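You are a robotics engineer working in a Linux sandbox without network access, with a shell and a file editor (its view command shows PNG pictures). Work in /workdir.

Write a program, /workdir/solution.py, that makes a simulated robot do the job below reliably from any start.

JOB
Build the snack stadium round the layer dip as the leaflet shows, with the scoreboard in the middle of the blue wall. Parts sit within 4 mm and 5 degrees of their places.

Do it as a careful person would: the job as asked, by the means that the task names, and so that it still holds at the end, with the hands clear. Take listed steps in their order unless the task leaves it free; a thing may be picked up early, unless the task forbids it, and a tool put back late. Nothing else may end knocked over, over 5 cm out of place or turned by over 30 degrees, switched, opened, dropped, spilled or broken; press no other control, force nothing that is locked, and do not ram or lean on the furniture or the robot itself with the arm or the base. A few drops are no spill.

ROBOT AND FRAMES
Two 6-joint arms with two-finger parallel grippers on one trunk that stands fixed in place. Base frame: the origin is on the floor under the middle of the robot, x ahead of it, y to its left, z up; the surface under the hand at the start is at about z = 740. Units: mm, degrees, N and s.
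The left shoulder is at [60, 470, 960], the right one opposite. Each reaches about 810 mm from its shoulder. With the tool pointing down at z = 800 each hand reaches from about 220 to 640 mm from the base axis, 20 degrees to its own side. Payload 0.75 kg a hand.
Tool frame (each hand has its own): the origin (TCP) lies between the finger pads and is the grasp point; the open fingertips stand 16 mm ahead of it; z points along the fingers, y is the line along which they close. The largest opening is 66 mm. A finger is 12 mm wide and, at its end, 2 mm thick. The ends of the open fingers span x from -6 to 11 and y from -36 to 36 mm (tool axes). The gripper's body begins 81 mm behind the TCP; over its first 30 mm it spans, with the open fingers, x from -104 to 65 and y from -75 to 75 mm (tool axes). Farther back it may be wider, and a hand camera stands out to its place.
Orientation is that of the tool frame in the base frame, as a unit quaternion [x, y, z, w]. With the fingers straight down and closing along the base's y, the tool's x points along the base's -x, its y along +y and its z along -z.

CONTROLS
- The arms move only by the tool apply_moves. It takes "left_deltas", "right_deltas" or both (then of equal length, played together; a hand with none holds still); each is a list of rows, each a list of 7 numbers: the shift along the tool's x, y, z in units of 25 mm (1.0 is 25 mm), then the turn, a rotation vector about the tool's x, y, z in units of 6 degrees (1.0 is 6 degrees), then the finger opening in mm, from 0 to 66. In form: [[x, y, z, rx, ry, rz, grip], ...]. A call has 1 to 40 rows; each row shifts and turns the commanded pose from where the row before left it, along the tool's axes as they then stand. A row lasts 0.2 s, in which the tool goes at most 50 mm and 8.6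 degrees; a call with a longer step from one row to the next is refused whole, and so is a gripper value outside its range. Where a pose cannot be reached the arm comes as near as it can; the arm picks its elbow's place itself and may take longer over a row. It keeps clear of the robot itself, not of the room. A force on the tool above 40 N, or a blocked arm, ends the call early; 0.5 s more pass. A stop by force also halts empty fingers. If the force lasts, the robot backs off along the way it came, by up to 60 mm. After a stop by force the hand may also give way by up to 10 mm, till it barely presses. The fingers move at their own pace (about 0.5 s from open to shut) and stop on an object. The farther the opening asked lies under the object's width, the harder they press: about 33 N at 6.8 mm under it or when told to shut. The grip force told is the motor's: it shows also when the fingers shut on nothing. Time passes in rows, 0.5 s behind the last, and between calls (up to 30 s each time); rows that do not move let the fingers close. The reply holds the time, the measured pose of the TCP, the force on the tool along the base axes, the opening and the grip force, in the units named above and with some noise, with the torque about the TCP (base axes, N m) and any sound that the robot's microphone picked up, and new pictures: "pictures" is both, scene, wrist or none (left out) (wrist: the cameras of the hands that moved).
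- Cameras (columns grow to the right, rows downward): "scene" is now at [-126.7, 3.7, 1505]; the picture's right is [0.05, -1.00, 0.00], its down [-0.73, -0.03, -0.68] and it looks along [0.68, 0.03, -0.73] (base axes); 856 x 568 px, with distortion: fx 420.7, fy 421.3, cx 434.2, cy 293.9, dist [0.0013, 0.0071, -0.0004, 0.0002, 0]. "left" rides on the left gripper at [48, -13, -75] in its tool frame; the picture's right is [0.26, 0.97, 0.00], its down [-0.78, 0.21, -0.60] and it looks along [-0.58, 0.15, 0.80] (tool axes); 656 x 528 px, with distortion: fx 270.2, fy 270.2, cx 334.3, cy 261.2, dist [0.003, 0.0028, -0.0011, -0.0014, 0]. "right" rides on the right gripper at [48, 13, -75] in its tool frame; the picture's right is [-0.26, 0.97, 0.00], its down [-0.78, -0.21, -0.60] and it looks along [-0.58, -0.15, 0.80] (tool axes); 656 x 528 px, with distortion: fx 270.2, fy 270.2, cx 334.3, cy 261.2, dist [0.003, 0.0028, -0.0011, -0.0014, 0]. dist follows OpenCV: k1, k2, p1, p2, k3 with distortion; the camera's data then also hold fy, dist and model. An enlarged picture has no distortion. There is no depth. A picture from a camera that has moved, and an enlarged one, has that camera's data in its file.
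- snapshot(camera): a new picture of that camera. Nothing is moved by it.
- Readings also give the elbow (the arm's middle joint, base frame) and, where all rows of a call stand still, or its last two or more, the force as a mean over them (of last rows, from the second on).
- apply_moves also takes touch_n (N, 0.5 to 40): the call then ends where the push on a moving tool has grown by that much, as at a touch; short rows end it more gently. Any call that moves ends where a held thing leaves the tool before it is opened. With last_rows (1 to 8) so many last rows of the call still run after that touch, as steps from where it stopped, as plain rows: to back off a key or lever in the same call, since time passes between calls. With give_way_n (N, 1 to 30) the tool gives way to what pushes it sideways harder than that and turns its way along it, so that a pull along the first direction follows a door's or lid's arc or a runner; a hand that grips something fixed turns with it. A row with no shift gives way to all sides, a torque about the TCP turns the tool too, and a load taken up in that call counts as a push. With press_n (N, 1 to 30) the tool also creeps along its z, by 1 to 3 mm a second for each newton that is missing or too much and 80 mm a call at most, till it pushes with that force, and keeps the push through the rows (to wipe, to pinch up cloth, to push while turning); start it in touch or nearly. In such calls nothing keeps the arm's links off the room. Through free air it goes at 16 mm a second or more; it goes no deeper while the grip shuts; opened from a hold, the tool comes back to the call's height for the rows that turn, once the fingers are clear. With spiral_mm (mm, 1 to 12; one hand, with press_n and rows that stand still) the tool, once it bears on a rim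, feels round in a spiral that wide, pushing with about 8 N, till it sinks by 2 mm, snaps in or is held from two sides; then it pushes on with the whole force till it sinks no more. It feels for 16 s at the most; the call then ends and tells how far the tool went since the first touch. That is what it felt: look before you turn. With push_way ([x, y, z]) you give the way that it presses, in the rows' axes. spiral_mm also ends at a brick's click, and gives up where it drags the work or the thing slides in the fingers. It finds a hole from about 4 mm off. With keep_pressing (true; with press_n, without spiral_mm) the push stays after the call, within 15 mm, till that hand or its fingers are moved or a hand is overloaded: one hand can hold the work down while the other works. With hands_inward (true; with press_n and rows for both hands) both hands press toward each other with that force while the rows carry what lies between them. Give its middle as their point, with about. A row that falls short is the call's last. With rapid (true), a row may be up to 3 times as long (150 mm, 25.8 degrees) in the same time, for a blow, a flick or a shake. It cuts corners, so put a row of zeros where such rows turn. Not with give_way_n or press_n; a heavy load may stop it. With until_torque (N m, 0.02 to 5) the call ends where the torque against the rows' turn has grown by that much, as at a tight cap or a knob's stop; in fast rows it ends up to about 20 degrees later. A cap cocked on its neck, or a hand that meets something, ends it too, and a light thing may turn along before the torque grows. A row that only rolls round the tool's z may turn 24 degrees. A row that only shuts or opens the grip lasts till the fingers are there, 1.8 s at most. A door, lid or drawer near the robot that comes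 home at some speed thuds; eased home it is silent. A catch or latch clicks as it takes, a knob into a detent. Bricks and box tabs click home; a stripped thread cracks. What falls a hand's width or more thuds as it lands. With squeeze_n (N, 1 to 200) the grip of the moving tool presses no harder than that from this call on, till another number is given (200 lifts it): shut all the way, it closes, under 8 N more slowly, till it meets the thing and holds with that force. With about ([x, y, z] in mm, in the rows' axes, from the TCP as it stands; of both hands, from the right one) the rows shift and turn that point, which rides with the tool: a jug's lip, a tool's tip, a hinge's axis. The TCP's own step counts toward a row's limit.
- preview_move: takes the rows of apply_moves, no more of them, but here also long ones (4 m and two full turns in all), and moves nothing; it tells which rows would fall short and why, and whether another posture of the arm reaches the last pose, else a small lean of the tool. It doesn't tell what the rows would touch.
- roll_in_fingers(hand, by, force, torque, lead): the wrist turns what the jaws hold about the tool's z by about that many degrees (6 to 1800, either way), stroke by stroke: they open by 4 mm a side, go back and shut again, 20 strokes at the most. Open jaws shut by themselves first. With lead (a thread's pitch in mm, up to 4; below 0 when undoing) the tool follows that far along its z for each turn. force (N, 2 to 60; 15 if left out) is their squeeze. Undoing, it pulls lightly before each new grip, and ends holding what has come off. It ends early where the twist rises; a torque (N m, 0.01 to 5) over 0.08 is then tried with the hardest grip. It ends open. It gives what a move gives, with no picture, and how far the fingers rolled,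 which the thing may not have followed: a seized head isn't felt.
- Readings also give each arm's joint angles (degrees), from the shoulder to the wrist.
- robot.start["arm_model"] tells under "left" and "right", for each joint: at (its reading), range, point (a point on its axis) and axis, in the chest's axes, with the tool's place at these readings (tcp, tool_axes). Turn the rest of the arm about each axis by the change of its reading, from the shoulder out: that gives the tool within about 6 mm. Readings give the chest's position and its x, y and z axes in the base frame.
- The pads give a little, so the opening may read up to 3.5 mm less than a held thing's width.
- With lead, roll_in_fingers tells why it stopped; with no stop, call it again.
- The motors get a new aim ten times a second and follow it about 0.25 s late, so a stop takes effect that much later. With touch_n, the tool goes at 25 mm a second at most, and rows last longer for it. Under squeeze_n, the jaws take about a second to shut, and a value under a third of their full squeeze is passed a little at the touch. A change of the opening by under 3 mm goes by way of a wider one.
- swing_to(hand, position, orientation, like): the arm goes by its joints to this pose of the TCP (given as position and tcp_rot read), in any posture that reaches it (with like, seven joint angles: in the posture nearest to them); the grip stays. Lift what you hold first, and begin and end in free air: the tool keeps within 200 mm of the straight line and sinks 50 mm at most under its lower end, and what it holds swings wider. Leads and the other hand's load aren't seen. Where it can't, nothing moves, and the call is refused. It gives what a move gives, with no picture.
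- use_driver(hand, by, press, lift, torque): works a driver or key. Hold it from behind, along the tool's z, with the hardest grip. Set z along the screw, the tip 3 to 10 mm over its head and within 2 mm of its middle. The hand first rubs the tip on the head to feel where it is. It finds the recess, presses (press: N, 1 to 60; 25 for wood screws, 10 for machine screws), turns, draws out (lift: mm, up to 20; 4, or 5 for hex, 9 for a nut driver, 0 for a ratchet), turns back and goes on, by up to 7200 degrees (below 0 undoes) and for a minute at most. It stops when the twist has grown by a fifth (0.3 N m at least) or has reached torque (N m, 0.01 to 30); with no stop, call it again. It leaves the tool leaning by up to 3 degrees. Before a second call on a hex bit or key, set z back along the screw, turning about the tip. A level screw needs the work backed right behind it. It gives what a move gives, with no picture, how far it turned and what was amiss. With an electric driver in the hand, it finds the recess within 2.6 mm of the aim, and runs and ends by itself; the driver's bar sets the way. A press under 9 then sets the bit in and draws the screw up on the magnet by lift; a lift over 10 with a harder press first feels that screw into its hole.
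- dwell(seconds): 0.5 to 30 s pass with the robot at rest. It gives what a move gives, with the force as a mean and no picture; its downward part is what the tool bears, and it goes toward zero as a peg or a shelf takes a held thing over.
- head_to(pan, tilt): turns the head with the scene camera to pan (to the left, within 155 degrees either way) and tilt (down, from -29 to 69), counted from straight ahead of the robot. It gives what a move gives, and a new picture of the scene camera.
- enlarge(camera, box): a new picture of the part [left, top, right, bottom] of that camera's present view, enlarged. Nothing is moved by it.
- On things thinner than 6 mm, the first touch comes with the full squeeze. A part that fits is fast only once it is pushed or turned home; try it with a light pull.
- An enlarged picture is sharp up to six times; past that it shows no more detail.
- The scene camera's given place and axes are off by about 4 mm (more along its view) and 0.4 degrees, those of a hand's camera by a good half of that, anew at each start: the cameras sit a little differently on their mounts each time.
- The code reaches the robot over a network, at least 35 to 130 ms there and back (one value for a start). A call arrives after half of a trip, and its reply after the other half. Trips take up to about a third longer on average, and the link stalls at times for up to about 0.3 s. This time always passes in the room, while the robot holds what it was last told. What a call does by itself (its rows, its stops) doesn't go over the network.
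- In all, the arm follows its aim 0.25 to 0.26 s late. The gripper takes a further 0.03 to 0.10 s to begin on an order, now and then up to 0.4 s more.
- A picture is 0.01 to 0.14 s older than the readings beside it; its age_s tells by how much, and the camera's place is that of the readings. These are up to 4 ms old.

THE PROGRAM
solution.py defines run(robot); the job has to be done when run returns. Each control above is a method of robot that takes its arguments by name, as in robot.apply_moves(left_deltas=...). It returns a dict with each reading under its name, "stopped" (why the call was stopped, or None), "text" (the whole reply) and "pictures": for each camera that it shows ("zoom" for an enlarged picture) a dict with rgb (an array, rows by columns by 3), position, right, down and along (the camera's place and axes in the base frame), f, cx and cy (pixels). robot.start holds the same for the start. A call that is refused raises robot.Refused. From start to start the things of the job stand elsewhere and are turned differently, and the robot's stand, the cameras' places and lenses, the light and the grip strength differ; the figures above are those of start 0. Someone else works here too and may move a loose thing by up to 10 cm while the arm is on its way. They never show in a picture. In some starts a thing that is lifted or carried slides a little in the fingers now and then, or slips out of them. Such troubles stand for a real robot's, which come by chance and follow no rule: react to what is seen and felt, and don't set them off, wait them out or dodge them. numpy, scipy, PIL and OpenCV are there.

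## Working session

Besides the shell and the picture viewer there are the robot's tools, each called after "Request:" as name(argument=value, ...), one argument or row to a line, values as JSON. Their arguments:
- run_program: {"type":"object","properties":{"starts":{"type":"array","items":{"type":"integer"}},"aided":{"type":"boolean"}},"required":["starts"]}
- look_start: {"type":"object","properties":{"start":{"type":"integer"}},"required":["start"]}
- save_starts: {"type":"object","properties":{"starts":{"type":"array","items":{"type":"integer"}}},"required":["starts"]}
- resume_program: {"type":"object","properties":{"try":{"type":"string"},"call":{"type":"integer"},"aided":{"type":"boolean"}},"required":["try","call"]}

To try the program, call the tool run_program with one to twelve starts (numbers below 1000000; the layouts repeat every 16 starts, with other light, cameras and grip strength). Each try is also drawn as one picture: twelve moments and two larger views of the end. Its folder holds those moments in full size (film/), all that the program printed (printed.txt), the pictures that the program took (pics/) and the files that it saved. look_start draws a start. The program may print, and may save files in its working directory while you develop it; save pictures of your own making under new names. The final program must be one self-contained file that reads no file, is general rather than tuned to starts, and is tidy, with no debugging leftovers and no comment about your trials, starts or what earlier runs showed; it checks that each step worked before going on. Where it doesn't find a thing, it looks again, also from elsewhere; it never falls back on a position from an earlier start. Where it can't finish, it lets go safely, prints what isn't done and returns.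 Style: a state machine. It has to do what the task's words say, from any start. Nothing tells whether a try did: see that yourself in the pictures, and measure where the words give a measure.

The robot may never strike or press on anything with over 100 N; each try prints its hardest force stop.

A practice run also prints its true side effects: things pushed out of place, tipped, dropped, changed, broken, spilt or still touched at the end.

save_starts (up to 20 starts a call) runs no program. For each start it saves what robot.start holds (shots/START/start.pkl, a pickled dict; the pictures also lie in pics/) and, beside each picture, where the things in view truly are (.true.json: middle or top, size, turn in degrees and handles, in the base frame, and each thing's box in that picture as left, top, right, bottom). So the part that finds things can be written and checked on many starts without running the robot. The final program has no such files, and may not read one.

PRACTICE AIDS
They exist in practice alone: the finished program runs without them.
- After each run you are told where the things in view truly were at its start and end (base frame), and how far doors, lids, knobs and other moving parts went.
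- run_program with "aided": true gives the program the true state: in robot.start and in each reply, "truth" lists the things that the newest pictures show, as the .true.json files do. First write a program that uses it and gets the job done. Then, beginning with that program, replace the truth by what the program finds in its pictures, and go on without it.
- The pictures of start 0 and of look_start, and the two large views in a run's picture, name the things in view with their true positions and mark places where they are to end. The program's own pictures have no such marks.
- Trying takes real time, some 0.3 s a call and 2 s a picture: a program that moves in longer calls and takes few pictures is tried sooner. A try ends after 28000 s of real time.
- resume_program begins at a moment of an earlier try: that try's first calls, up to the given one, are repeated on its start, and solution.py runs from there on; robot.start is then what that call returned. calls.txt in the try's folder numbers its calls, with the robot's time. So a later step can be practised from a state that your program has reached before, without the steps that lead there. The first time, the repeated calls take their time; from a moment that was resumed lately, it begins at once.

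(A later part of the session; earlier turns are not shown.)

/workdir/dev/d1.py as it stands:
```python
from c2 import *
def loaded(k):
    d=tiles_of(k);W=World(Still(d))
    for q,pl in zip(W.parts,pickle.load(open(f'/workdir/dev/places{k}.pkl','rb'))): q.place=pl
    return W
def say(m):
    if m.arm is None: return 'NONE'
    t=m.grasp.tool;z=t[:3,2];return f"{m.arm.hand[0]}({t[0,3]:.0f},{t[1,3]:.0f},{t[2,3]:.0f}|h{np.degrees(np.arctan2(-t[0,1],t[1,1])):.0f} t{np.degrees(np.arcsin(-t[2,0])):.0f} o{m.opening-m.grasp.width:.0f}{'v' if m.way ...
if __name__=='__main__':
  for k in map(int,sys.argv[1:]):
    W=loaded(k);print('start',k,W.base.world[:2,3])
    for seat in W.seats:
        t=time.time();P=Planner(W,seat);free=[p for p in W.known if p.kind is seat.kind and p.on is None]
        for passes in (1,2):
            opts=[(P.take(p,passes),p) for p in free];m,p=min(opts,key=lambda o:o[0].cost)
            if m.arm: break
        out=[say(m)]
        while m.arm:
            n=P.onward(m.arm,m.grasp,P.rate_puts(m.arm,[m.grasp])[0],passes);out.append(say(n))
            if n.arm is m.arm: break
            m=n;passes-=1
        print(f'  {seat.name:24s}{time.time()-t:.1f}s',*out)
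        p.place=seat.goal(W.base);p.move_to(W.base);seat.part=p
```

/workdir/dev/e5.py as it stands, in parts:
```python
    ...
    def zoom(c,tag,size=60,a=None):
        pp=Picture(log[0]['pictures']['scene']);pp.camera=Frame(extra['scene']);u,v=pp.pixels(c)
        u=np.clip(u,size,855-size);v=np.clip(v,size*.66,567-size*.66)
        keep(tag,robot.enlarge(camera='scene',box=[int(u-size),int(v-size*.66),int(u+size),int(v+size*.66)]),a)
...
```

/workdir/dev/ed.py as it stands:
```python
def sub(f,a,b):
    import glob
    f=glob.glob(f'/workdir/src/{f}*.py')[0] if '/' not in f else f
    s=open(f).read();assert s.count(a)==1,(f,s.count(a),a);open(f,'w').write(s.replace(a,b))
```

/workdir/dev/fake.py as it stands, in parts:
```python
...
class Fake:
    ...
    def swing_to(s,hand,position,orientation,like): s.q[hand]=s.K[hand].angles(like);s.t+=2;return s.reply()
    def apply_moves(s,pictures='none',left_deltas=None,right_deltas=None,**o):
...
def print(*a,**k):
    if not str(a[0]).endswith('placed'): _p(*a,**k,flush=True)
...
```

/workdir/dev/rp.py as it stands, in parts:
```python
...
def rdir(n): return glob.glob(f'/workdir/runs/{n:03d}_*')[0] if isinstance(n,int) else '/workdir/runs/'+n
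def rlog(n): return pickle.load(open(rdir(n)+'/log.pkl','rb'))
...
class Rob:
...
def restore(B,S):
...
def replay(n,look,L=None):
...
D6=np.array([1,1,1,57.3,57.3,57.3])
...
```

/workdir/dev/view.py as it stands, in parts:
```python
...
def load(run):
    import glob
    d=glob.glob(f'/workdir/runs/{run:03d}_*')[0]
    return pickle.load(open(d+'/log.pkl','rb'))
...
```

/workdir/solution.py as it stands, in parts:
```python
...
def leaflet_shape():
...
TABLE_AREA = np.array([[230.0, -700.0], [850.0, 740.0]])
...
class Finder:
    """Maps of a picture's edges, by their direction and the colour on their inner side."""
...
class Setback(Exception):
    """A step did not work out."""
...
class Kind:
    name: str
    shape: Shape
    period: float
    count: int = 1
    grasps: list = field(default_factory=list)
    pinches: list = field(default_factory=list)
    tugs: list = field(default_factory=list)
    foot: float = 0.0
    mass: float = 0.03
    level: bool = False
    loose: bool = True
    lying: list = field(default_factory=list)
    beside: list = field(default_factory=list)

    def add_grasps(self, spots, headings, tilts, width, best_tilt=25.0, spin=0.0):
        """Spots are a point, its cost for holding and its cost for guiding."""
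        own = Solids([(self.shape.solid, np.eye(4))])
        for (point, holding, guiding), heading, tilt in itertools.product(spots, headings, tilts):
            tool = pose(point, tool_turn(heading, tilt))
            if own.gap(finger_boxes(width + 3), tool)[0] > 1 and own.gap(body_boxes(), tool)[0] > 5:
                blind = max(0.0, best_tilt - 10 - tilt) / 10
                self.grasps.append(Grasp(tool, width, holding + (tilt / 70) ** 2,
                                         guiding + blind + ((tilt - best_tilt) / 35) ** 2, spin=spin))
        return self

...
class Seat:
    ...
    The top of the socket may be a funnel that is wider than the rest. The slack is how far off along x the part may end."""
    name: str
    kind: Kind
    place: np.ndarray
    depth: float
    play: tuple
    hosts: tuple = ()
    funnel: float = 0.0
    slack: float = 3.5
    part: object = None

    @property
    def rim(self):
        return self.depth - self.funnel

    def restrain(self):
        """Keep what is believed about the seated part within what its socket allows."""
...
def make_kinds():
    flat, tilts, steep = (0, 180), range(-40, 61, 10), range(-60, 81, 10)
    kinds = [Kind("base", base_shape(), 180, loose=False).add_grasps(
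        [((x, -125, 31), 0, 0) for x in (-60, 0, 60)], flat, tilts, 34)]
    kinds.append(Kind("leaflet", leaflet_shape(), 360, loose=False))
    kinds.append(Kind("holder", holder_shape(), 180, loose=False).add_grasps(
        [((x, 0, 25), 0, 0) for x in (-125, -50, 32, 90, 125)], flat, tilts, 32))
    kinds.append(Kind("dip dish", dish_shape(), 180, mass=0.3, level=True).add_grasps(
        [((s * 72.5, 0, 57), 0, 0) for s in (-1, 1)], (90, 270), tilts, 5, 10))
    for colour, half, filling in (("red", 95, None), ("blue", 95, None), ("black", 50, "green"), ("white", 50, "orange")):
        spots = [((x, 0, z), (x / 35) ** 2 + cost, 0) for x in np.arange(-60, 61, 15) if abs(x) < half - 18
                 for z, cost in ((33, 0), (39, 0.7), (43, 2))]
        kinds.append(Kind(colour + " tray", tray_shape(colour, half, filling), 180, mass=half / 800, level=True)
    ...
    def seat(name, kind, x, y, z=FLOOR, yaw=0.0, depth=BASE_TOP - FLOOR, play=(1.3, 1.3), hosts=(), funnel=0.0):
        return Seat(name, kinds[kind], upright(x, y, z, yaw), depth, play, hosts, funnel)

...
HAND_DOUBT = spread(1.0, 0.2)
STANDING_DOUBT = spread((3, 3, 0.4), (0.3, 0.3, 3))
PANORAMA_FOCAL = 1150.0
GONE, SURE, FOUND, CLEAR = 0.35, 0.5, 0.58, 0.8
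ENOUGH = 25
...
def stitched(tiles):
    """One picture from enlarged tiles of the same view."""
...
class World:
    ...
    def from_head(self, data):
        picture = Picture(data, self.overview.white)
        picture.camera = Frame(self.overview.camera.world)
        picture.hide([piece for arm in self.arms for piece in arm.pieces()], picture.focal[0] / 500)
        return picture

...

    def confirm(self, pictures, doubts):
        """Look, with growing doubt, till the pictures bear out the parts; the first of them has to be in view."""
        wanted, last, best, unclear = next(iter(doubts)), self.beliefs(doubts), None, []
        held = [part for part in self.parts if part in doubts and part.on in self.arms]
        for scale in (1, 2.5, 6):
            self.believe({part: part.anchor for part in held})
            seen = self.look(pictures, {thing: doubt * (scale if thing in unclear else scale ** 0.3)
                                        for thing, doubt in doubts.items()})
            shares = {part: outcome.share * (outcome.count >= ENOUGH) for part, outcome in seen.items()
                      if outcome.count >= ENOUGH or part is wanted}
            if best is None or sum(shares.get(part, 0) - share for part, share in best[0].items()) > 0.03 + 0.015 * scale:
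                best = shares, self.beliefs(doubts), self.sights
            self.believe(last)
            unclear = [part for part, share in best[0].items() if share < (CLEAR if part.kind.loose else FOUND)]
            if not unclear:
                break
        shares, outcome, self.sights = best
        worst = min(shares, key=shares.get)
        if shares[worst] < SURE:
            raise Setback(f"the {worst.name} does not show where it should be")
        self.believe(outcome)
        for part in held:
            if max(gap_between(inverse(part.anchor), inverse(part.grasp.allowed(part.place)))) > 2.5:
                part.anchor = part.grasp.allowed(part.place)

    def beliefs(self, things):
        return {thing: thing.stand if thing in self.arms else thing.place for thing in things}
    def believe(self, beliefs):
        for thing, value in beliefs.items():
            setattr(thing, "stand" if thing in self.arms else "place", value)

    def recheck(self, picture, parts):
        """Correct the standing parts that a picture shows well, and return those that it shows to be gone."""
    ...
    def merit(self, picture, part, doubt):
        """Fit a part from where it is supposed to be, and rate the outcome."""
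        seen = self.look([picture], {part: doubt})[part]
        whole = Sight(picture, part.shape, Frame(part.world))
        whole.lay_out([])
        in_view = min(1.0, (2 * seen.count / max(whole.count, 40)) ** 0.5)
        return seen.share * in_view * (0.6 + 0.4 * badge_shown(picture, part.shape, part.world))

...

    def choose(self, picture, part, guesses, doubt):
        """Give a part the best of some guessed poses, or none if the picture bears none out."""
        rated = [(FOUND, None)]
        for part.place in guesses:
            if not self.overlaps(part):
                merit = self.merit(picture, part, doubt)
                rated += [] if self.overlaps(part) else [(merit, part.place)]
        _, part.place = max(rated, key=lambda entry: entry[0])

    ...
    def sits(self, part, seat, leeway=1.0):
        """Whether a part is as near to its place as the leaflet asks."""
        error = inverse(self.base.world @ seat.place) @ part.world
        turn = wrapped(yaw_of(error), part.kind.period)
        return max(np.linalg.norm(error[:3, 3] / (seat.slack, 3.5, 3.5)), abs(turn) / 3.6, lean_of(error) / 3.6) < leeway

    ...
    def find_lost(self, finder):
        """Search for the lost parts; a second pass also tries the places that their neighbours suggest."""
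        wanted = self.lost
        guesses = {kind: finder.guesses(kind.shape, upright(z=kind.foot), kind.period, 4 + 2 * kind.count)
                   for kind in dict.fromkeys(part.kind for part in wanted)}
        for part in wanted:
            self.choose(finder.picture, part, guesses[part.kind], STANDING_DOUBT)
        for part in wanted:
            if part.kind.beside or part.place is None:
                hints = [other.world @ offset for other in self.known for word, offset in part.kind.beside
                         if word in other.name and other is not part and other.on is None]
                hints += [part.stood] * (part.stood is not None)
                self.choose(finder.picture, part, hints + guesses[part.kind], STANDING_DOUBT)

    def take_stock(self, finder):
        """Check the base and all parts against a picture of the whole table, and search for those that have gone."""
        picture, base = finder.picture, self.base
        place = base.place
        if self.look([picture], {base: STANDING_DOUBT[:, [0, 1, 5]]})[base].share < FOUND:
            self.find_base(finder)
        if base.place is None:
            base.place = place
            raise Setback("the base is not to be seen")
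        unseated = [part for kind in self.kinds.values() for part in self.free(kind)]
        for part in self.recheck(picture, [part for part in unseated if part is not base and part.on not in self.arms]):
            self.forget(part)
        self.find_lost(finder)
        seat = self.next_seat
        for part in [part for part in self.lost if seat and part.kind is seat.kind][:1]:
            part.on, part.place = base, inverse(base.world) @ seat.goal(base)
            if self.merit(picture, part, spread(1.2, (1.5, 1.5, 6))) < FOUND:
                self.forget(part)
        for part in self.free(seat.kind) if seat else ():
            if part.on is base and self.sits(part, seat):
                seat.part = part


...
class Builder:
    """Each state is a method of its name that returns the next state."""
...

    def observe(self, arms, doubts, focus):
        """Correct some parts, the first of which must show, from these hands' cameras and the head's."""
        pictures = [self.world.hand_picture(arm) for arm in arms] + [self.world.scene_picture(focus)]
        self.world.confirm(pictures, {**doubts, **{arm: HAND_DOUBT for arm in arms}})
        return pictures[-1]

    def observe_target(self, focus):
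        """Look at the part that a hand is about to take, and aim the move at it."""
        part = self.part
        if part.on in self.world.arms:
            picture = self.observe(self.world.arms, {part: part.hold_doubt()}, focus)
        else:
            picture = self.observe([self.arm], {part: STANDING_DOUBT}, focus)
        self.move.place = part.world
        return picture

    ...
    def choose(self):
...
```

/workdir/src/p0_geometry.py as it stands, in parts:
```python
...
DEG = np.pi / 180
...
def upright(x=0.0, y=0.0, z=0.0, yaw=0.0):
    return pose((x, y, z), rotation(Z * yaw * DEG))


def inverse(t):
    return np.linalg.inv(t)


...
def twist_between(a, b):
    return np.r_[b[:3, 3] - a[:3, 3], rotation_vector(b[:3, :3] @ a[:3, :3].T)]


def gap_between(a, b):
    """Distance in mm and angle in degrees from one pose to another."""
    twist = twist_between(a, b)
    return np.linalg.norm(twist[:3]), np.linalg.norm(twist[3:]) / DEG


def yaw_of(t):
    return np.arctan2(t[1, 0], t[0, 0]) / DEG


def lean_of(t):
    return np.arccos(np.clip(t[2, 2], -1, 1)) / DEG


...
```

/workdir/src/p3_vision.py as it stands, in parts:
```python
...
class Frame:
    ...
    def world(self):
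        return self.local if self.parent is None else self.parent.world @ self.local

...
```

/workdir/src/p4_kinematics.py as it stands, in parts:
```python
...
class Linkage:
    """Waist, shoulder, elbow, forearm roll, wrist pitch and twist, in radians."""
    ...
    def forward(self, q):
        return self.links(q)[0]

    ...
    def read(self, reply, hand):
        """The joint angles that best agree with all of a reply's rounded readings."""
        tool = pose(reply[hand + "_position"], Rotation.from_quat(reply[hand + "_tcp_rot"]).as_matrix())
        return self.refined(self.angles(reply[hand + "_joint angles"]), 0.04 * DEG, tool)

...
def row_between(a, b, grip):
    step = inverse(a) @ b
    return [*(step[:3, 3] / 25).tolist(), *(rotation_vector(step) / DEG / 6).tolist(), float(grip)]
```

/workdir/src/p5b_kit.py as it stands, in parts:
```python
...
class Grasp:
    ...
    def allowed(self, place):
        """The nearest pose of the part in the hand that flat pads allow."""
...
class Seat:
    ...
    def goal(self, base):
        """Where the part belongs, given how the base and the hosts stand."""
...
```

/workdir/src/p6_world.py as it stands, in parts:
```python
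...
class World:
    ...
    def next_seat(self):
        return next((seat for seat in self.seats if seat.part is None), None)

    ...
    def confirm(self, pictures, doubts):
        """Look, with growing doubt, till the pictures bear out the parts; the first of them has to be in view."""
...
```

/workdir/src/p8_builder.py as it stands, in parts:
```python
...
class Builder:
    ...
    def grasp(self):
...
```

```bash
cd /workdir/dev; export OMP_NUM_THREADS=1; cat > e.py <<'E'
from ed import sub
sub('p2','radius=1.0, corner=4.0)','radius=0.4, corner=5.0)')
sub('p2','np.array([half - 1.6, 21.4, 0])','np.array([half - 1.9, 21.1, 0])')
E
python3 e.py; cat > t.py <<'E'
from rp import *
def show(run,first,ns):
  L=rlog(run)
  for n in ns:
    B,P,D=replay(run,n,L);W=B.world;p=next(iter(D))
    p.anchor=p.grasp.allowed(replay(run,first,L)[0].world.parts[W.parts.index(p)].place)
    W.confirm(P,D);g=W.next_seat.goal(W.base);e=twist_between(np.eye(4),inverse(g)@p.world@upright(yaw=180*round(yaw_of(inverse(g)@p.world)/180)))*D6
    print(n,[f'{s.agreement:.2f}x{s.count}' for s in W.sights[:2]],'hold',(twist_between(inverse(p.grasp.tool),p.place)*D6).round(1),'err',e.round(1))
show('022_start43',51,(52,53,54,55,56,57,58,63,64,67,68,71))
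E
python3 t.py; grep -A120 "ERRAND white tray" ../runs/022_start29/log.txt | grep -E "^    L|>>>|route|PECK|PUSH" | sed -E 's/\| base.*ERR/ERR/' | cut -c1-150 | sed -n 4,24p;  grep -A75 "^def fit" ../src/p3_vision.py
```

```text
52 ['0.80x141', '0.89x27'] hold [ 0.  -0.2 -0.1 -0.1 -0.1  0.2] err [-0.1 -1.3 23.5 -0.5 -0.8 -0.8]
53 ['0.76x141', '0.99x18'] hold [-0.  -0.2 -0.1 -0.  -0.1  0.1] err [ 1.7 -2.4 19.9 -0.5 -0.8 -0. ]
54 ['0.67x137', '0.93x34'] hold [-3.5 -1.6  0.1  1.2 -3.   0.3] err [ 8.1 -0.2  8.9 -0.5 -3.  -1. ]
55 ['0.78x149', '0.99x20'] hold [ 0.  -0.4 -0.1  0.2 -0.1  0.2] err [ 0.8 -2.6 19.2 -0.4 -0.7 -0.5]
56 ['0.73x141', '0.00x1'] hold [-0.1 -0.3 -0.2  0.  -0.2  0.2] err [-4.1 -4.  18.2 -1.2  4.2 -0.1]
57 ['0.77x141', '0.97x21'] hold [ 0.  -0.3 -0.1  0.  -0.1  0.2] err [ 1.8 -2.6 21.2 -0.3 -1.4  0.7]
58 ['0.77x144', '0.89x26'] hold [-4.2  0.5  0.8 -1.  -3.2 -1.1] err [ 5.5 -3.  22.7  0.  -4.5  1.3]
63 ['0.70x148', '0.00x0'] hold [-0.9 -0.  -0.5 -0.1 -1.  -0.3] err [-4.  -3.4 20.5 -0.9  2.4 -0.2]
64 ['0.75x147', '0.00x0'] hold [ 0.6 -0.1 -0.4 -0.1  0.8 -0.1] err [-4.9 -0.1 10.   1.7  5.3  1.6]
67 ['0.73x139', '0.57x20'] hold [ 1.2 -0.3 -0.4  0.1  1.6  0.2] err [ 2.8 -3.  22.7 -0.4  0.4  0.2]
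68 ['0.73x148', '0.95x1'] hold [ 1.1 -0.6 -0.4  0.4  1.5  0.1] err [-3.2 -3.3 18.6 -1.3  3.8 -0.7]
71 ['0.73x141', '0.77x5'] hold [-2.8 -0.7  0.1  0.5 -3.8  0.5] err [-3.6 -3.1 17.3 -1.1  2.3 -1.1]
   route r(-30,0,43|h-0 t40 o16v)2.4 [470.7  54.4 749. ]
    L66 x1 0.1s white tra 0.80x86/0.00x0 [ 0.5 -1.1 -0.1  1.2  0.1  0.4] ERR[  0.2  -1.1 141.5  -0.7   0.2  -0.9] 
    L67 x1 0.1s white tra 0.87x92/0.00x0 [-2.3  3.7 -2.1 -3.1 -2.8 -1.2] ERR[ 0.3  5.1 26.7  1.7 -2.9  3.1] 
    L68 x1 0.1s white tra 0.90x92/0.00x0 [ 0.1 -0.1  0.1 -0.   0.1  0.2] ERR[ 0.6  1.8 18.8  0.3 -0.4  0.1] h7.3 a0.27
  PECK call 355 t534 real 1198
    L69 x1 0.2s white tra 0.89x92/0.00x0 [ 0.4 -0.1 -0.3  0.2  0.   0.1] ERR[-0.3  2.1 17.3  0.1 -0.7 -0. ] h5.9 a0.82
    L70 x1 0.2s white tra 0.90x92/0.00x0 [-0.4 -1.   1.3  0.6  0.2  0.2] ERR[ 1.2  1.3 20.2 -0.1 -0.3 -0.4] h8.5 a1.03
    L71 x1 0.1s white tra 0.94x92/0.00x0 [ 0.4 -0.7  0.4  0.6  0.5  0.2] ERR[ 2.   2.7 22.2  0.   0.1 -0.7] h10.3 a0.82
    L72 x1 0.1s white tra 0.91x92/0.00x0 [-0.3  1.  -0.7 -0.8 -0.6 -0.3] ERR[ 1.3  3.6 20.9  0.  -0.2  0.6] h9.1 a1.37
    L73 x1 0.2s white tra 0.88x92/0.00x0 [-0.   0.7 -0.5 -0.7 -0.2 -0.3] ERR[ 1.4  2.8 19.2  0.2 -0.4  0.8] h7.7 a1.20
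  PECK call 374 t551 real 1240
    L74 x1 0.1s white tra 0.96x92/0.00x0 [-0.5 -0.6 -0.4  0.9 -1.3  0.9] ERR[-0.8  0.7 15.1 -0.5 -1.7 -0.9] h4.8 a1.44
    L75 x1 0.1s white tra 0.94x92/0.00x0 [-0.1  0.1 -0.1 -0.1 -0.1 -0. ] ERR[-0.7  1.5 15.4 -0.2 -1.6 -0.7] h4.9 a1.28
    L76 x1 0.1s white tra 0.91x92/0.00x0 [ 0.2 -0.6  0.6  0.4  0.4  0. ] ERR[ 1.8  2.6 24.1  0.4 -0.4 -0.2] h12.6 a0.60
  PECK call 386 t560 real 1260
    L77 x1 0.1s white tra 0.96x92/0.00x0 [-2.1  0.1 -0.2 -0.1 -2.9  0.4] ERR[ 1.4  1.  14.4 -0.1 -3.1 -0.4] h5.1 a1.29
    L78 x1 0.1s white tra 0.88x92/0.00x0 [-0.  -0.7  0.8  0.4  0.1  0.1] ERR[ 1.4  1.  17.2 -0.3 -2.8 -0.7] h7.7 a1.70
    L79 x1 0.2s white tra 0.92x92/0.00x0 [-0.5  1.6 -1.7 -1.1 -1.1 -0.2] ERR[-0.   4.9 23.4  1.4 -1.4  0.9] h13.2 a1.99
    L80 x1 0.1s white tra 0.93x92/0.00x0 [-0.2  0.3 -0.3 -0.1 -0.3 -0.1] ERR[ 1.1  4.6 26.2  1.3 -1.9  0.6] h16.4 a0.90
    L81 x3 0.4s white tra 0.79x92/0.00x0 [ 0.4 -0.9  1.   0.6  0.7  0.2] ERR[ 1.   2.2 21.6  0.6  0.1 -0.5] h9.9 a0.56
  PECK call 417 t596 real 1322
def fit(sights, solids=(), search=True, rounds=3):
    """Move the free frames until the sights agree with their pictures.

    Solids are (shape, frame) pairs that may hide an edge."""
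    frames = [f for s in sights for f in s.frame.chain + s.picture.camera.chain if len(f.value)]
    frames = list(dict.fromkeys(frames))
    ends = np.cumsum([len(f.value) for f in frames])
    for turn in range(rounds):
        wide = search and turn == 0
        for sight in sights:
            sight.lay_out([(s.boxes, f.world) for s, f in solids if f is not sight.frame])
        live = [s for s in sights if s.count]
        if not live or not frames:
            break
        jacobian = np.vstack([s.jacobian(frames) for s in live])
        width = np.percentile(np.linalg.norm(jacobian, axis=1), 80) * 3 if wide else 4
        width = int(np.clip(width, 4, 70))
        found = [s.find_edges(width, 6 if width > 12 else 3) for s in live]
        offsets, merits = (np.vstack(part) for part in zip(*found))
        weights = np.concatenate([np.full(s.count, s.weight) for s in live])
        value = np.concatenate([f.value for f in frames])
        blur = np.vstack([s.blur for s in live])
        offsets, jacobian = (offsets + (jacobian @ value)[:, None]) / blur, jacobian / blur
        if width > 5:
            value = best_guess(jacobian, offsets, merits * weights[:, None], width)
        value, covariance, support = polish(jacobian, offsets, merits, weights, value)
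        for frame, end in zip(frames, ends):
            own = slice(end - len(frame.value), end)
            frame.value = value[own]
            frame.covariance = frame.freedom @ covariance[own, own] @ frame.freedom.T
        for sight, share in zip(live, np.split(support, np.cumsum([s.count for s in live])[:-1])):
            sight.support, sight.agreement = share, share.mean()


def best_guess(jacobian, offsets, merits, width, count=160):
    """Let guesses from all over the prior slide onto edges, and return the best."""
    every = max(1, len(jacobian) // 220)
    jacobian, offsets, merits = (a[::every].astype(np.float32) for a in (jacobian, offsets, merits))
    size = jacobian.shape[1]
    guesses = np.random.default_rng(0).normal(size=(count, size)).astype(np.float32) * 1.2
    guesses[:count // 4] *= 0.4
    guesses[0] = 0
    outer = (jacobian[:, :, None] * jacobian[:, None]).reshape(len(jacobian), -1)
    for stage, sigma in enumerate(np.geomspace(max(width / 6, 2.0), 1.2, 9).tolist()):
        miss = offsets - (guesses @ jacobian.T)[..., None]
        share = merits * np.exp(-0.5 * (miss / sigma) ** 2)
        score = share.max(2).sum(1) - 0.5 * (guesses ** 2).sum(1)
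        if stage in (4, 6):
            kept = np.argsort(-score)[:len(guesses) // 2]
            guesses, miss, share, score = guesses[kept], miss[kept], share[kept], score[kept]
        share /= (share.sum(2, keepdims=True) + 0.15) * sigma ** 2 * 4
        normal = (share.sum(2) @ outer).reshape(-1, size, size) + np.eye(size, dtype=np.float32)
        pull = (share * miss).sum(2) @ jacobian - guesses
        guesses = guesses + np.linalg.solve(normal, pull[..., None])[..., 0]
    return guesses[np.argmax(score)].astype(float)


def polish(jacobian, offsets, merits, weights, value):
    """Robust least squares on the nearest edges: values, their covariance, each sample's support."""
    for sigma in (1.8, 1.4, 1.1, 0.9, 0.8, 0.7):
        miss = offsets - (jacobian @ value)[:, None]
        share = merits * np.exp(-0.5 * (miss / sigma) ** 2)
        share *= weights[:, None] / (share.sum(1, keepdims=True) + 0.15)
        normal = (jacobian.T * share.sum(1)) @ jacobian + np.eye(len(value))
        value = value + np.linalg.solve(normal, (share * miss).sum(1) @ jacobian - value)
    support = (np.minimum(merits * 4, 1) * np.exp(-0.5 * (miss / 1.2) ** 2)).max(1)
    return value, np.linalg.inv(normal), support
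```

```bash
cd /workdir/dev; export OMP_NUM_THREADS=1; cat > e.py <<'E'
from ed import sub
# leaflet faces the robot
sub('p5b','''    foot: float = 0.0
''','''    foot: float = 0.0
    first_yaw: float = 0.0
''')
sub('p5b','Kind("leaflet", leaflet_shape(), 360, loose=False)','Kind("leaflet", leaflet_shape(), 70, first_yaw=-125, loose=False)')
sub('p5b','''    def add_grasps(self, spots''','''    def guesses(self, finder, area=TABLE_AREA):
        return finder.guesses(self.shape, upright(z=self.foot, yaw=self.first_yaw), self.period, 4 + 2 * self.count, area)

    def add_grasps(self, spots''')
sub('p6','''        guesses = {kind: finder.guesses(kind.shape, upright(z=kind.foot), kind.period, 4 + 2 * kind.count)
                   for kind in dict.fromkeys(part.kind for part in wanted)}
''','''        guesses = {kind: kind.guesses(finder) for kind in dict.fromkeys(part.kind for part in wanted)}
''')
sub('p6','''    def choose(self, picture, part, guesses, doubt):
        """Give a part the best of some guessed poses, or none if the picture bears none out."""
        rated = [(FOUND, None)]
''','''    def choose(self, picture, part, guesses, doubt, fallback=(FOUND, None)):
        """Give a part the best of some guessed poses, if that beats the merit of a fallback."""
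        rated = [fallback]
''')
sub('p6','''    def take_stock(self, finder):''','''    def reconsider(self, finder, part):
        """A part that has been pushed along itself still shows in part; see whether it shows far better nearby."""
        place = part.place
        merit, part.place = self.merit(finder.picture, part, STANDING_DOUBT), place
        if merit < CLEAR:
            guesses = part.kind.guesses(finder, place[:2, 3] + [[-104], [104]])
            self.choose(finder.picture, part, guesses, STANDING_DOUBT, (max(FOUND, merit + 0.12), place))

    def take_stock(self, finder):''')
sub('p6','''        for part in self.recheck(picture, [part for part in unseated if''','''        for part in unseated:
            if part.kind.loose and part.on is None:
                self.reconsider(finder, part)
        for part in self.recheck(picture, [part for part in unseated if''')
sub('p6','GONE, SURE, FOUND, CLEAR = 0.35, 0.5, 0.58, 0.8','GONE, SURE, FOUND, FAIR, CLEAR = 0.35, 0.5, 0.58, 0.66, 0.8')
sub('p6','def confirm(self, pictures, doubts):','def confirm(self, pictures, doubts, least=SURE):')
sub('p6','''                      if outcome.count >= ENOUGH or part is wanted}''','''                      if outcome.count >= 3 * ENOUGH or part is wanted}''')
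sub('p6','if shares[worst] < SURE:','if shares[worst] < least:')
sub('p6','''        for scale in (1, 2.5, 6):
            self.believe({part''','''        for part in held:
            if part.slipped:
                raise Setback(f"the {part.name} has slipped out of the fingers")
        for scale in (1, 2.5, 6):
            self.believe({part''')
sub('p8','def observe(self, arms, doubts, focus):','def observe(self, arms, doubts, focus, least=SURE):')
sub('p8','''{**doubts, **{arm: HAND_DOUBT for arm in arms}})''','''{**doubts, **{arm: HAND_DOUBT for arm in arms}}, least)''')
sub('p8','''self.observe([self.arm], {part: STANDING_DOUBT}, focus)''','''self.observe([self.arm], {part: STANDING_DOUBT}, focus, SURE if self.setbacks else FAIR)''')
sub('p6','''        return max(np.linalg.norm(error[:3, 3] / (seat.slack, 3.5, 3.5)), abs(turn) / 3.6, lean_of(error) / 3.6) < leeway''','''        return max(np.linalg.norm(error[:3, 3] / (seat.slack, 4.0, 3.5)), abs(turn) / 3.6, lean_of(error) / 4.6) < leeway''')
sub('p5b','slack: float = 3.5','slack: float = 4.0')
E
python3 e.py; cat > t.py <<'E'
from rp import *
run='022_start32';L=rlog(run);B=Builder(Rob(L['start']));restore(B,L['states'][179]);W=B.world
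fs=sorted(glob.glob(rdir(run)+'/pics/*zoom.json'));no=[l for l in L['looks'] if l['n']==24][0]
js=[json.load(open(f)) for f in fs];f0=js[0]['f'];ix=[i for i,j in enumerate(js) if abs(j['f']-f0)<1];print(len(ix))
fs=[fs[i] for i in ix[-6:]]
pic=W.from_head(stitched([dict(json.load(open(f)),rgb=np.array(Image.open(f[:-4]+'png').convert('RGB'))) for f in fs]))
b={p:p.world for p in W.known};t=time.time();W.take_stock(Finder(pic));print(time.time()-t)
print([(p.name,np.round(gap_between(b[p],p.world),1).tolist()) for p in W.known],W.lost,W.parts[3].world[:2,3])
L=rlog('022_start31');s=[s for s in L['sends'] if s[0]==260][0]
st={k:L['start'][k] for k in('arm_model','chest position','chest axes')}
open('/workdir/solution.py','w').write(open('../src/p0_geometry.py').read()+open('../src/p4_kinematics.py').read()+f'''
ST={json.loads(json.dumps(st,default=lambda a:np.asarray(a).tolist()))}
AIM=np.array({s[3][-1].tolist()})
def run(robot):
    K=Linkage(ST,'right')
    def sync(q):
        tool=K.forward(q);r=robot.swing_to(hand='right',position=tool[:3,3].tolist(),like=np.insert(q*K.sign/DEG,2,0.).tolist(),orientation=Rotation.from_matrix(tool[:3,:3]).as_quat().tolist())
        return r
    def go(a,b,n):
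        T=[K.forward(q) for q in np.linspace(a,b,n+1)]
        return robot.apply_moves(right_deltas=[row_between(x,y,0.) for x,y in zip(T,T[1:])],pictures='none')
    def say(w,r): print(w,(r['stopped'] or '')[:18],np.round(K.read(r,'right')[1:3]/DEG,1),r['right_wrist_force'])
    for name,d in(('level',[0,-9,14,0,-5,0]),('sink',[0,-4,14,0,-10,0])):
        B=AIM+np.array(d)*DEG
        for n in(40,20,12,7,4):
            r=go(AIM,B,n);say(f'{{name}} {{14/n:.1f}}',r)
            sync(B);r=go(B,AIM,20)
            if r['stopped']: say('  back',r);sync(AIM)
    r=sync(B);say('swing in',r);r=sync(AIM);say('swing out',r)
''')
E
python3 t.py
```

```text
36Traceback (most recent call last):
  File "/workdir/dev/t.py", line 7, in <module>
    b={p:p.world for p in W.known};t=time.time();W.take_stock(Finder(pic));print(time.time()-t)
                                                 ~~~~~~~~~~~~^^^^^^^^^^^^^
  File "/workdir/src/p6_world.py", line 388, in take_stock
    raise Setback("the base is not to be seen")
lib.Setback: the base is not to be seen
```

Request:
resume_program(
  try="022_start31",
  call=263,
)

```text
start 31: the program crashed; ended at 441 s after 0 calls; force stops 0; side effects: stadium dip is still touched; picture: runs/023_start31/film.png
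truly, at the start (base frame, mm): stadium base middle [530.0, -5.0, 750.0], turned -90.0 degrees; layer dip dish middle [409.0, -326.0, 770.0], turned 82.0 degrees; red snack tray middle [521.0, -332.0, 761.0], turned -91.0 degrees; blue snack tray middle [587.0, -325.0, 761.0], turned -90.0 degrees; white snack tray middle [669.0, -258.0, 761.0], turned -78.0 degrees; black snack tray middle [669.0, -385.0, 761.0], turned -104.0 degrees; red stadium wall middle [558.0, 473.0, 778.0], turned -4.0 degrees; blue stadium wall middle [556.0, 437.0, 778.0], turned -4.0 degrees; white stadium wall middle [554.0, 401.0, 778.0], turned -4.0 degrees; white stadium wall middle [551.0, 365.0, 778.0], turned -4.0 degrees; corner post middle [441.0, 536.0, 782.0], turned -134.0 degrees; corner post middle [351.0, 165.0, 782.0], turned 100.0 degrees; corner post middle [358.0, 272.0, 782.0], turned 61.0 degrees; corner post middle [717.0, 132.0, 782.0], turned 84.0 degrees; goal post middle [437.0, 240.0, 808.0], turned -92.0 degrees; orange pennant middle [602.0, 212.0, 792.0], turned -92.0 degrees
truly, at the end (base frame, mm): stadium base middle [501.0, -4.0, 750.0], turned -93.0 degrees; layer dip dish middle [503.0, -3.0, 923.0], turned -93.0 degrees; red snack tray middle [521.0, -332.0, 761.0], turned -91.0 degrees; blue snack tray middle [587.0, -325.0, 761.0], turned -90.0 degrees; white snack tray middle [669.0, -258.0, 761.0], turned -78.0 degrees; black snack tray middle [669.0, -385.0, 761.0], turned -104.0 degrees; red stadium wall middle [558.0, 473.0, 778.0], turned -4.0 degrees; blue stadium wall middle [556.0, 437.0, 778.0], turned -4.0 degrees; white stadium wall middle [554.0, 401.0, 778.0], turned -4.0 degrees; white stadium wall middle [551.0, 365.0, 778.0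], turned -4.0 degrees; corner post middle [441.0, 536.0, 782.0], turned -134.0 degrees; corner post middle [373.0, 621.0, 782.0], turned -180.0 degrees; corner post middle [327.0, 123.0, 782.0], turned 1.0 degrees; corner post middle [554.0, 596.0, 782.0], turned -166.0 degrees; goal post middle [393.0, 241.0, 808.0], turned -92.0 degrees; orange pennant middle [558.0, 211.0, 792.0], turned -93.0 degrees
 File "solution.py", line 1503, in __init__
    self.arms = [Arm(robot, "left"), Arm(robot, "right")]
                 ~~~^^^^^^^^^^^^^^^
  File "solution.py", line 962, in __init__
    first = Picture(robot.start["pictures"][hand])
                    ~~~~~~~~~~~~~~~~~~~~~~~^^^^^^
KeyError: 'left'

Traceback (most recent call last):
  File "solution.py", line 3058, in run
    save();builtins.print('seats',sum(s.part is not None for s in G.B.world.seats),'calls',G.calls,'real',round(time.time()-G.t0))
    ~~~~^^
  File "solution.py", line 3035, in save
    pickle.dump(dict(looks=G.looks,sends=G.sends,start=G.B.robot.start,states=G.states),open('log.pkl','wb'))
                                                       ^^^^^^^^^
AttributeError: 'NoneType' object has no attribute 'robot'
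```

```bash
cd /workdir/dev; export OMP_NUM_THREADS=1; python3 - <<'E'
s=open('t.py').read()
a,b=s.split("L=rlog('022_start31')")
open('x.py','w').write("from rp import *\nL=rlog('022_start31')"+b)
a=a.replace("fs=[fs[i] for i in ix[-6:]]","no=[int(os.path.basename(f).split('_')[0]) for f in fs];print(no[-30:]);ix=[i for i in range(len(no)-5) if no[i+5]-no[i]==5 and all(abs(js[i+k]['f']-js[i]['f'])<1 for k in range(6))];fs=fs[ix[-1]:ix[-1]+6]")
open('t.py','w').write(a)
E
python3 t.py; python3 x.py; tail -22 ../solution.py | cut -c1-120
```

```text
36
[204, 209, 214, 215, 216, 217, 218, 220, 225, 230, 231, 232, 233, 234, 235, 241, 246, 247, 248, 249, 250, 251, 257, 262, 263, 264, 265, 266, 267, 273]
    return [*(step[:3, 3] / 25).tolist(), *(rotation_vector(step) / DEG / 6).tolist(), float(grip)]



ST={'arm_model': {'left': {'at': [31.79, 4.66, 0.0, 83.78, 0.11, 92.53, 31.67], 'range': [[-175.0, 175.0], [-104.0, 70.0
AIM=np.array([0.7586455570972169, 0.8236251781489307, 0.6055721520231182, -0.0911537675874389, 1.5441473972823558, 0.808
def run(robot):
    K=Linkage(ST,'right')
    def sync(q):
        tool=K.forward(q);r=robot.swing_to(hand='right',position=tool[:3,3].tolist(),like=np.insert(q*K.sign/DEG,2,0.).t
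        return r
    def go(a,b,n):
        T=[K.forward(q) for q in np.linspace(a,b,n+1)]
        return robot.apply_moves(right_deltas=[row_between(x,y,0.) for x,y in zip(T,T[1:])],pictures='none')
    def say(w,r): print(w,(r['stopped'] or '')[:18],np.round(K.read(r,'right')[1:3]/DEG,1),r['right_wrist_force'])
    for name,d in(('level',[0,-9,14,0,-5,0]),('sink',[0,-4,14,0,-10,0])):
        B=AIM+np.array(d)*DEG
        for n in(40,20,12,7,4):
            r=go(AIM,B,n);say(f'{name} {14/n:.1f}',r)
            sync(B);r=go(B,AIM,20)
            if r['stopped']: say('  back',r);sync(AIM)
    r=sync(B);say('swing in',r);r=sync(AIM);say('swing out',r)Traceback (most recent call last):
  File "/workdir/dev/t.py", line 5, in <module>
    no=[int(os.path.basename(f).split('_')[0]) for f in fs];print(no[-30:]);ix=[i for i in range(len(no)-5) if no[i+5]-no[i]==5 and all(abs(js[i+k]['f']-js[i]['f'])<1 for k in range(6))];fs=fs[ix[-1]:ix[-1]+6]
                                                                                                                                                                                                 ~~^^^^
IndexError: list index out of range
```

```bash
cd /workdir; ls; ls src dev; wc -l src/*.py; cat dev/x.py; echo ------; cat solution.py | head -80
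```

```text
dev
lay.py
pics
runs
shots
solution.py
src
start0
v
dev:
D4.pkl
R.pkl
a1.py
a10.py
a11.py
a2.py
a3.py
a4.py
a5.py
a6.py
a7.py
a8.py
a9.py
b1.py
b10.py
b11.py
b12.py
b13.py
b14.py
b2.py
b3.py
b4.py
b5.py
b6.py
b7.py
b8.py
b9.py
c1.py
c2.py
c3.py
cal7.pkl
d1.py
d2.py
d3.py
d4.py
d5.py
d6.py
dry.py
e.py
e1.py
e2.py
e3.py
e4.py
e5.py
e6.py
e7.py
e8.py
ed.py
edges7.pkl
edit.py
err7.pkl
explib.py
f1.py
fake.py
fk.py
fk0.pkl
fk1.pkl
fk10.pkl
fk11.pkl
fk12.pkl
fk13.pkl
fk14.pkl
fk15.pkl
fk2.pkl
fk3.pkl
fk4.pkl
fk5.pkl
fk6.pkl
fk7.pkl
fk8.pkl
fk9.pkl
g1.py
g2.py
g3.py
g4.py
g5.py
g6.py
h1.py
h2.py
h3.py
h4.py
kin.py
lib.py
log.py
mk.sh
mkv.py
o1
o2
ov.sh
pano.py
places0.pkl
places1.pkl
places10.pkl
places11.pkl
places12.pkl
places13.pkl
places14.pkl
places15.pkl
places2.pkl
places3.pkl
places4.pkl
places5.pkl
places6.pkl
places7.pkl
places8.pkl
places9.pkl
plot.py
rp.py
sl.sh
snap
stop1.py
t.py
t0.py
t1.py
var.py
view.py
vl.py
x.py
x1.py
xlib.py

src:
p0_geometry.py
p1_shapes.py
p2_parts.py
p3_vision.py
p3b_search.py
p4_kinematics.py
p4b_gripper.py
p5_arm.py
p5b_kit.py
p6_world.py
p7_motion.py
p7b_planner.py
p7c_foreman.py
p7d_aiming.py
p8_builder.py
    96 src/p0_geometry.py
   119 src/p1_shapes.py
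   131 src/p2_parts.py
   298 src/p3_vision.py
    92 src/p3b_search.py
    98 src/p4_kinematics.py
    95 src/p4b_gripper.py
   282 src/p5_arm.py
   195 src/p5b_kit.py
   405 src/p6_world.py
   105 src/p7_motion.py
   177 src/p7b_planner.py
   244 src/p7c_foreman.py
    39 src/p7d_aiming.py
   586 src/p8_builder.py
  2962 total
from rp import *
L=rlog('022_start31');s=[s for s in L['sends'] if s[0]==260][0]
st={k:L['start'][k] for k in('arm_model','chest position','chest axes')}
open('/workdir/solution.py','w').write(open('../src/p0_geometry.py').read()+open('../src/p4_kinematics.py').read()+f'''
ST={json.loads(json.dumps(st,default=lambda a:np.asarray(a).tolist()))}
AIM=np.array({s[3][-1].tolist()})
def run(robot):
    K=Linkage(ST,'right')
    def sync(q):
        tool=K.forward(q);r=robot.swing_to(hand='right',position=tool[:3,3].tolist(),like=np.insert(q*K.sign/DEG,2,0.).tolist(),orientation=Rotation.from_matrix(tool[:3,:3]).as_quat().tolist())
        return r
    def go(a,b,n):
        T=[K.forward(q) for q in np.linspace(a,b,n+1)]
        return robot.apply_moves(right_deltas=[row_between(x,y,0.) for x,y in zip(T,T[1:])],pictures='none')
    def say(w,r): print(w,(r['stopped'] or '')[:18],np.round(K.read(r,'right')[1:3]/DEG,1),r['right_wrist_force'])
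    for name,d in(('level',[0,-9,14,0,-5,0]),('sink',[0,-4,14,0,-10,0])):
        B=AIM+np.array(d)*DEG
        for n in(40,20,12,7,4):
            r=go(AIM,B,n);say(f'{{name}} {{14/n:.1f}}',r)
            sync(B);r=go(B,AIM,20)
            if r['stopped']: say('  back',r);sync(AIM)
    r=sync(B);say('swing in',r);r=sync(AIM);say('swing out',r)
''')
------
"""Builds the snack stadium with two arms, guided by the head and hand cameras."""

import copy
import itertools
from dataclasses import dataclass, field, replace
from enum import Enum, auto

import cv2
import numpy as np
from scipy.optimize import least_squares
from scipy.spatial.transform import Rotation

# ---------------------------------------------------------------------------
# Poses: 4 x 4 matrices, millimetres
# ---------------------------------------------------------------------------

X, Y, Z = np.eye(3)
DEG = np.pi / 180


def unit(v):
    return v / np.maximum(np.linalg.norm(v, axis=-1, keepdims=True), 1e-12)


def rotation(vector):
    return cv2.Rodrigues(np.asarray(vector, float))[0]


def rotation_vector(matrix):
    skew = np.array([matrix[2, 1] - matrix[1, 2], matrix[0, 2] - matrix[2, 0], matrix[1, 0] - matrix[0, 1]]) / 2
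    cosine = (np.trace(matrix[:3, :3]) - 1) / 2
    if cosine < -0.9:
        return Rotation.from_matrix(matrix[:3, :3]).as_rotvec()
    return unit(skew) * np.arctan2(np.linalg.norm(skew), cosine)


def pose(place=(0, 0, 0), turn=None):
    result = np.eye(4)
    result[:3, 3] = place
    if turn is not None:
        result[:3, :3] = turn
    return result


def upright(x=0.0, y=0.0, z=0.0, yaw=0.0):
    return pose((x, y, z), rotation(Z * yaw * DEG))


def inverse(t):
    return np.linalg.inv(t)


def carry(t, points):
    return np.asarray(points, float) @ t[:3, :3].T + t[:3, 3]


def nudged(t, twist):
    """Shift a pose and turn it about its own origin, both in its parent's axes."""
    return pose(t[:3, 3] + twist[:3], rotation(twist[3:]) @ t[:3, :3])


def shifted(t, shift):
    """A pose moved by a shift, or an array of poses for an array of shifts."""
    result = np.broadcast_to(t, np.shape(shift)[:-1] + (4, 4)).copy()
    result[..., :3, 3] += shift
    return result


def twist_between(a, b):
    return np.r_[b[:3, 3] - a[:3, 3], rotation_vector(b[:3, :3] @ a[:3, :3].T)]


def gap_between(a, b):
    """Distance in mm and angle in degrees from one pose to another."""
    twist = twist_between(a, b)
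    return np.linalg.norm(twist[:3]), np.linalg.norm(twist[3:]) / DEG


def yaw_of(t):
    return np.arctan2(t[1, 0], t[0, 0]) / DEG
```

Request:
resume_program(
  try="022_start31",
  call=263,
)

```text
start 31: the program ran to its end; ended at 536 s after 32 calls; force stops 13, the hardest at 40 N; side effects: stadium dip is still touched; stadium dip does not stay where it was left; picture: runs/024_start31/film.png
truly, at the start (base frame, mm): stadium base middle [530.0, -5.0, 750.0], turned -90.0 degrees; layer dip dish middle [409.0, -326.0, 770.0], turned 82.0 degrees; red snack tray middle [521.0, -332.0, 761.0], turned -91.0 degrees; blue snack tray middle [587.0, -325.0, 761.0], turned -90.0 degrees; white snack tray middle [669.0, -258.0, 761.0], turned -78.0 degrees; black snack tray middle [669.0, -385.0, 761.0], turned -104.0 degrees; red stadium wall middle [558.0, 473.0, 778.0], turned -4.0 degrees; blue stadium wall middle [556.0, 437.0, 778.0], turned -4.0 degrees; white stadium wall middle [554.0, 401.0, 778.0], turned -4.0 degrees; white stadium wall middle [551.0, 365.0, 778.0], turned -4.0 degrees; corner post middle [441.0, 536.0, 782.0], turned -134.0 degrees; corner post middle [351.0, 165.0, 782.0], turned 100.0 degrees; corner post middle [358.0, 272.0, 782.0], turned 61.0 degrees; corner post middle [717.0, 132.0, 782.0], turned 84.0 degrees; goal post middle [437.0, 240.0, 808.0], turned -92.0 degrees; orange pennant middle [602.0, 212.0, 792.0], turned -92.0 degrees
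truly, at the end (base frame, mm): stadium base middle [501.0, -4.0, 750.0], turned -93.0 degrees; layer dip dish middle [493.0, -17.0, 811.0], turned -93.0 degrees; red snack tray middle [521.0, -332.0, 761.0], turned -91.0 degrees; blue snack tray middle [587.0, -325.0, 761.0], turned -90.0 degrees; white snack tray middle [669.0, -258.0, 761.0], turned -78.0 degrees; black snack tray middle [669.0, -385.0, 761.0], turned -104.0 degrees; red stadium wall middle [558.0, 473.0, 778.0], turned -4.0 degrees; blue stadium wall middle [556.0, 437.0, 778.0], turned -4.0 degrees; white stadium wall middle [554.0, 401.0, 778.0], turned -4.0 degrees; white stadium wall middle [551.0, 365.0, 778.0], turned -4.0 degrees; corner post middle [441.0, 536.0, 782.0], turned -134.0 degrees; corner post middle [373.0, 621.0, 782.0], turned -180.0 degrees; corner post middle [327.0, 123.0, 782.0], turned 1.0 degrees; corner post middle [554.0, 596.0, 782.0], turned -166.0 degrees; goal post middle [393.0, 241.0, 808.0], turned -92.0 degrees; orange pennant middle [558.0, 211.0, 792.0], turned -93.0 degrees
level 0.3  [41.3 49.4] [22.3, 20.9, -3.0]
level 0.7 stopped in row 9 ( [48.4 39.4] [-17.2, -16.9, -9.3]
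level 1.2 stopped in row 5 ( [58.7 31.9] [-19.8, -18.7, -5.1]
level 2.0  [57.5 40.5] [23.3, 21.4, -6.9]
level 3.5  [57.5 42.3] [20.4, 20.1, -3.9]
sink 0.3  [57.  44.2] [7.7, 6.3, 20.2]
sink 0.7  [54.9 46.6] [19.2, 19.3, -4.2]
sink 1.2  [55.2 47.1] [19.8, 17.7, -3.0]
sink 2.0  [54.6 48. ] [17.8, 16.8, -1.4]
sink 3.5  [54.4 48.3] [18.0, 17.0, -0.4]
swing in stopped (right han [57.3 40.3] [-17.4, -15.1, -3.9]
swing out stopped (right han [57.5 37.6] [1.3, 1.6, -0.7]
```

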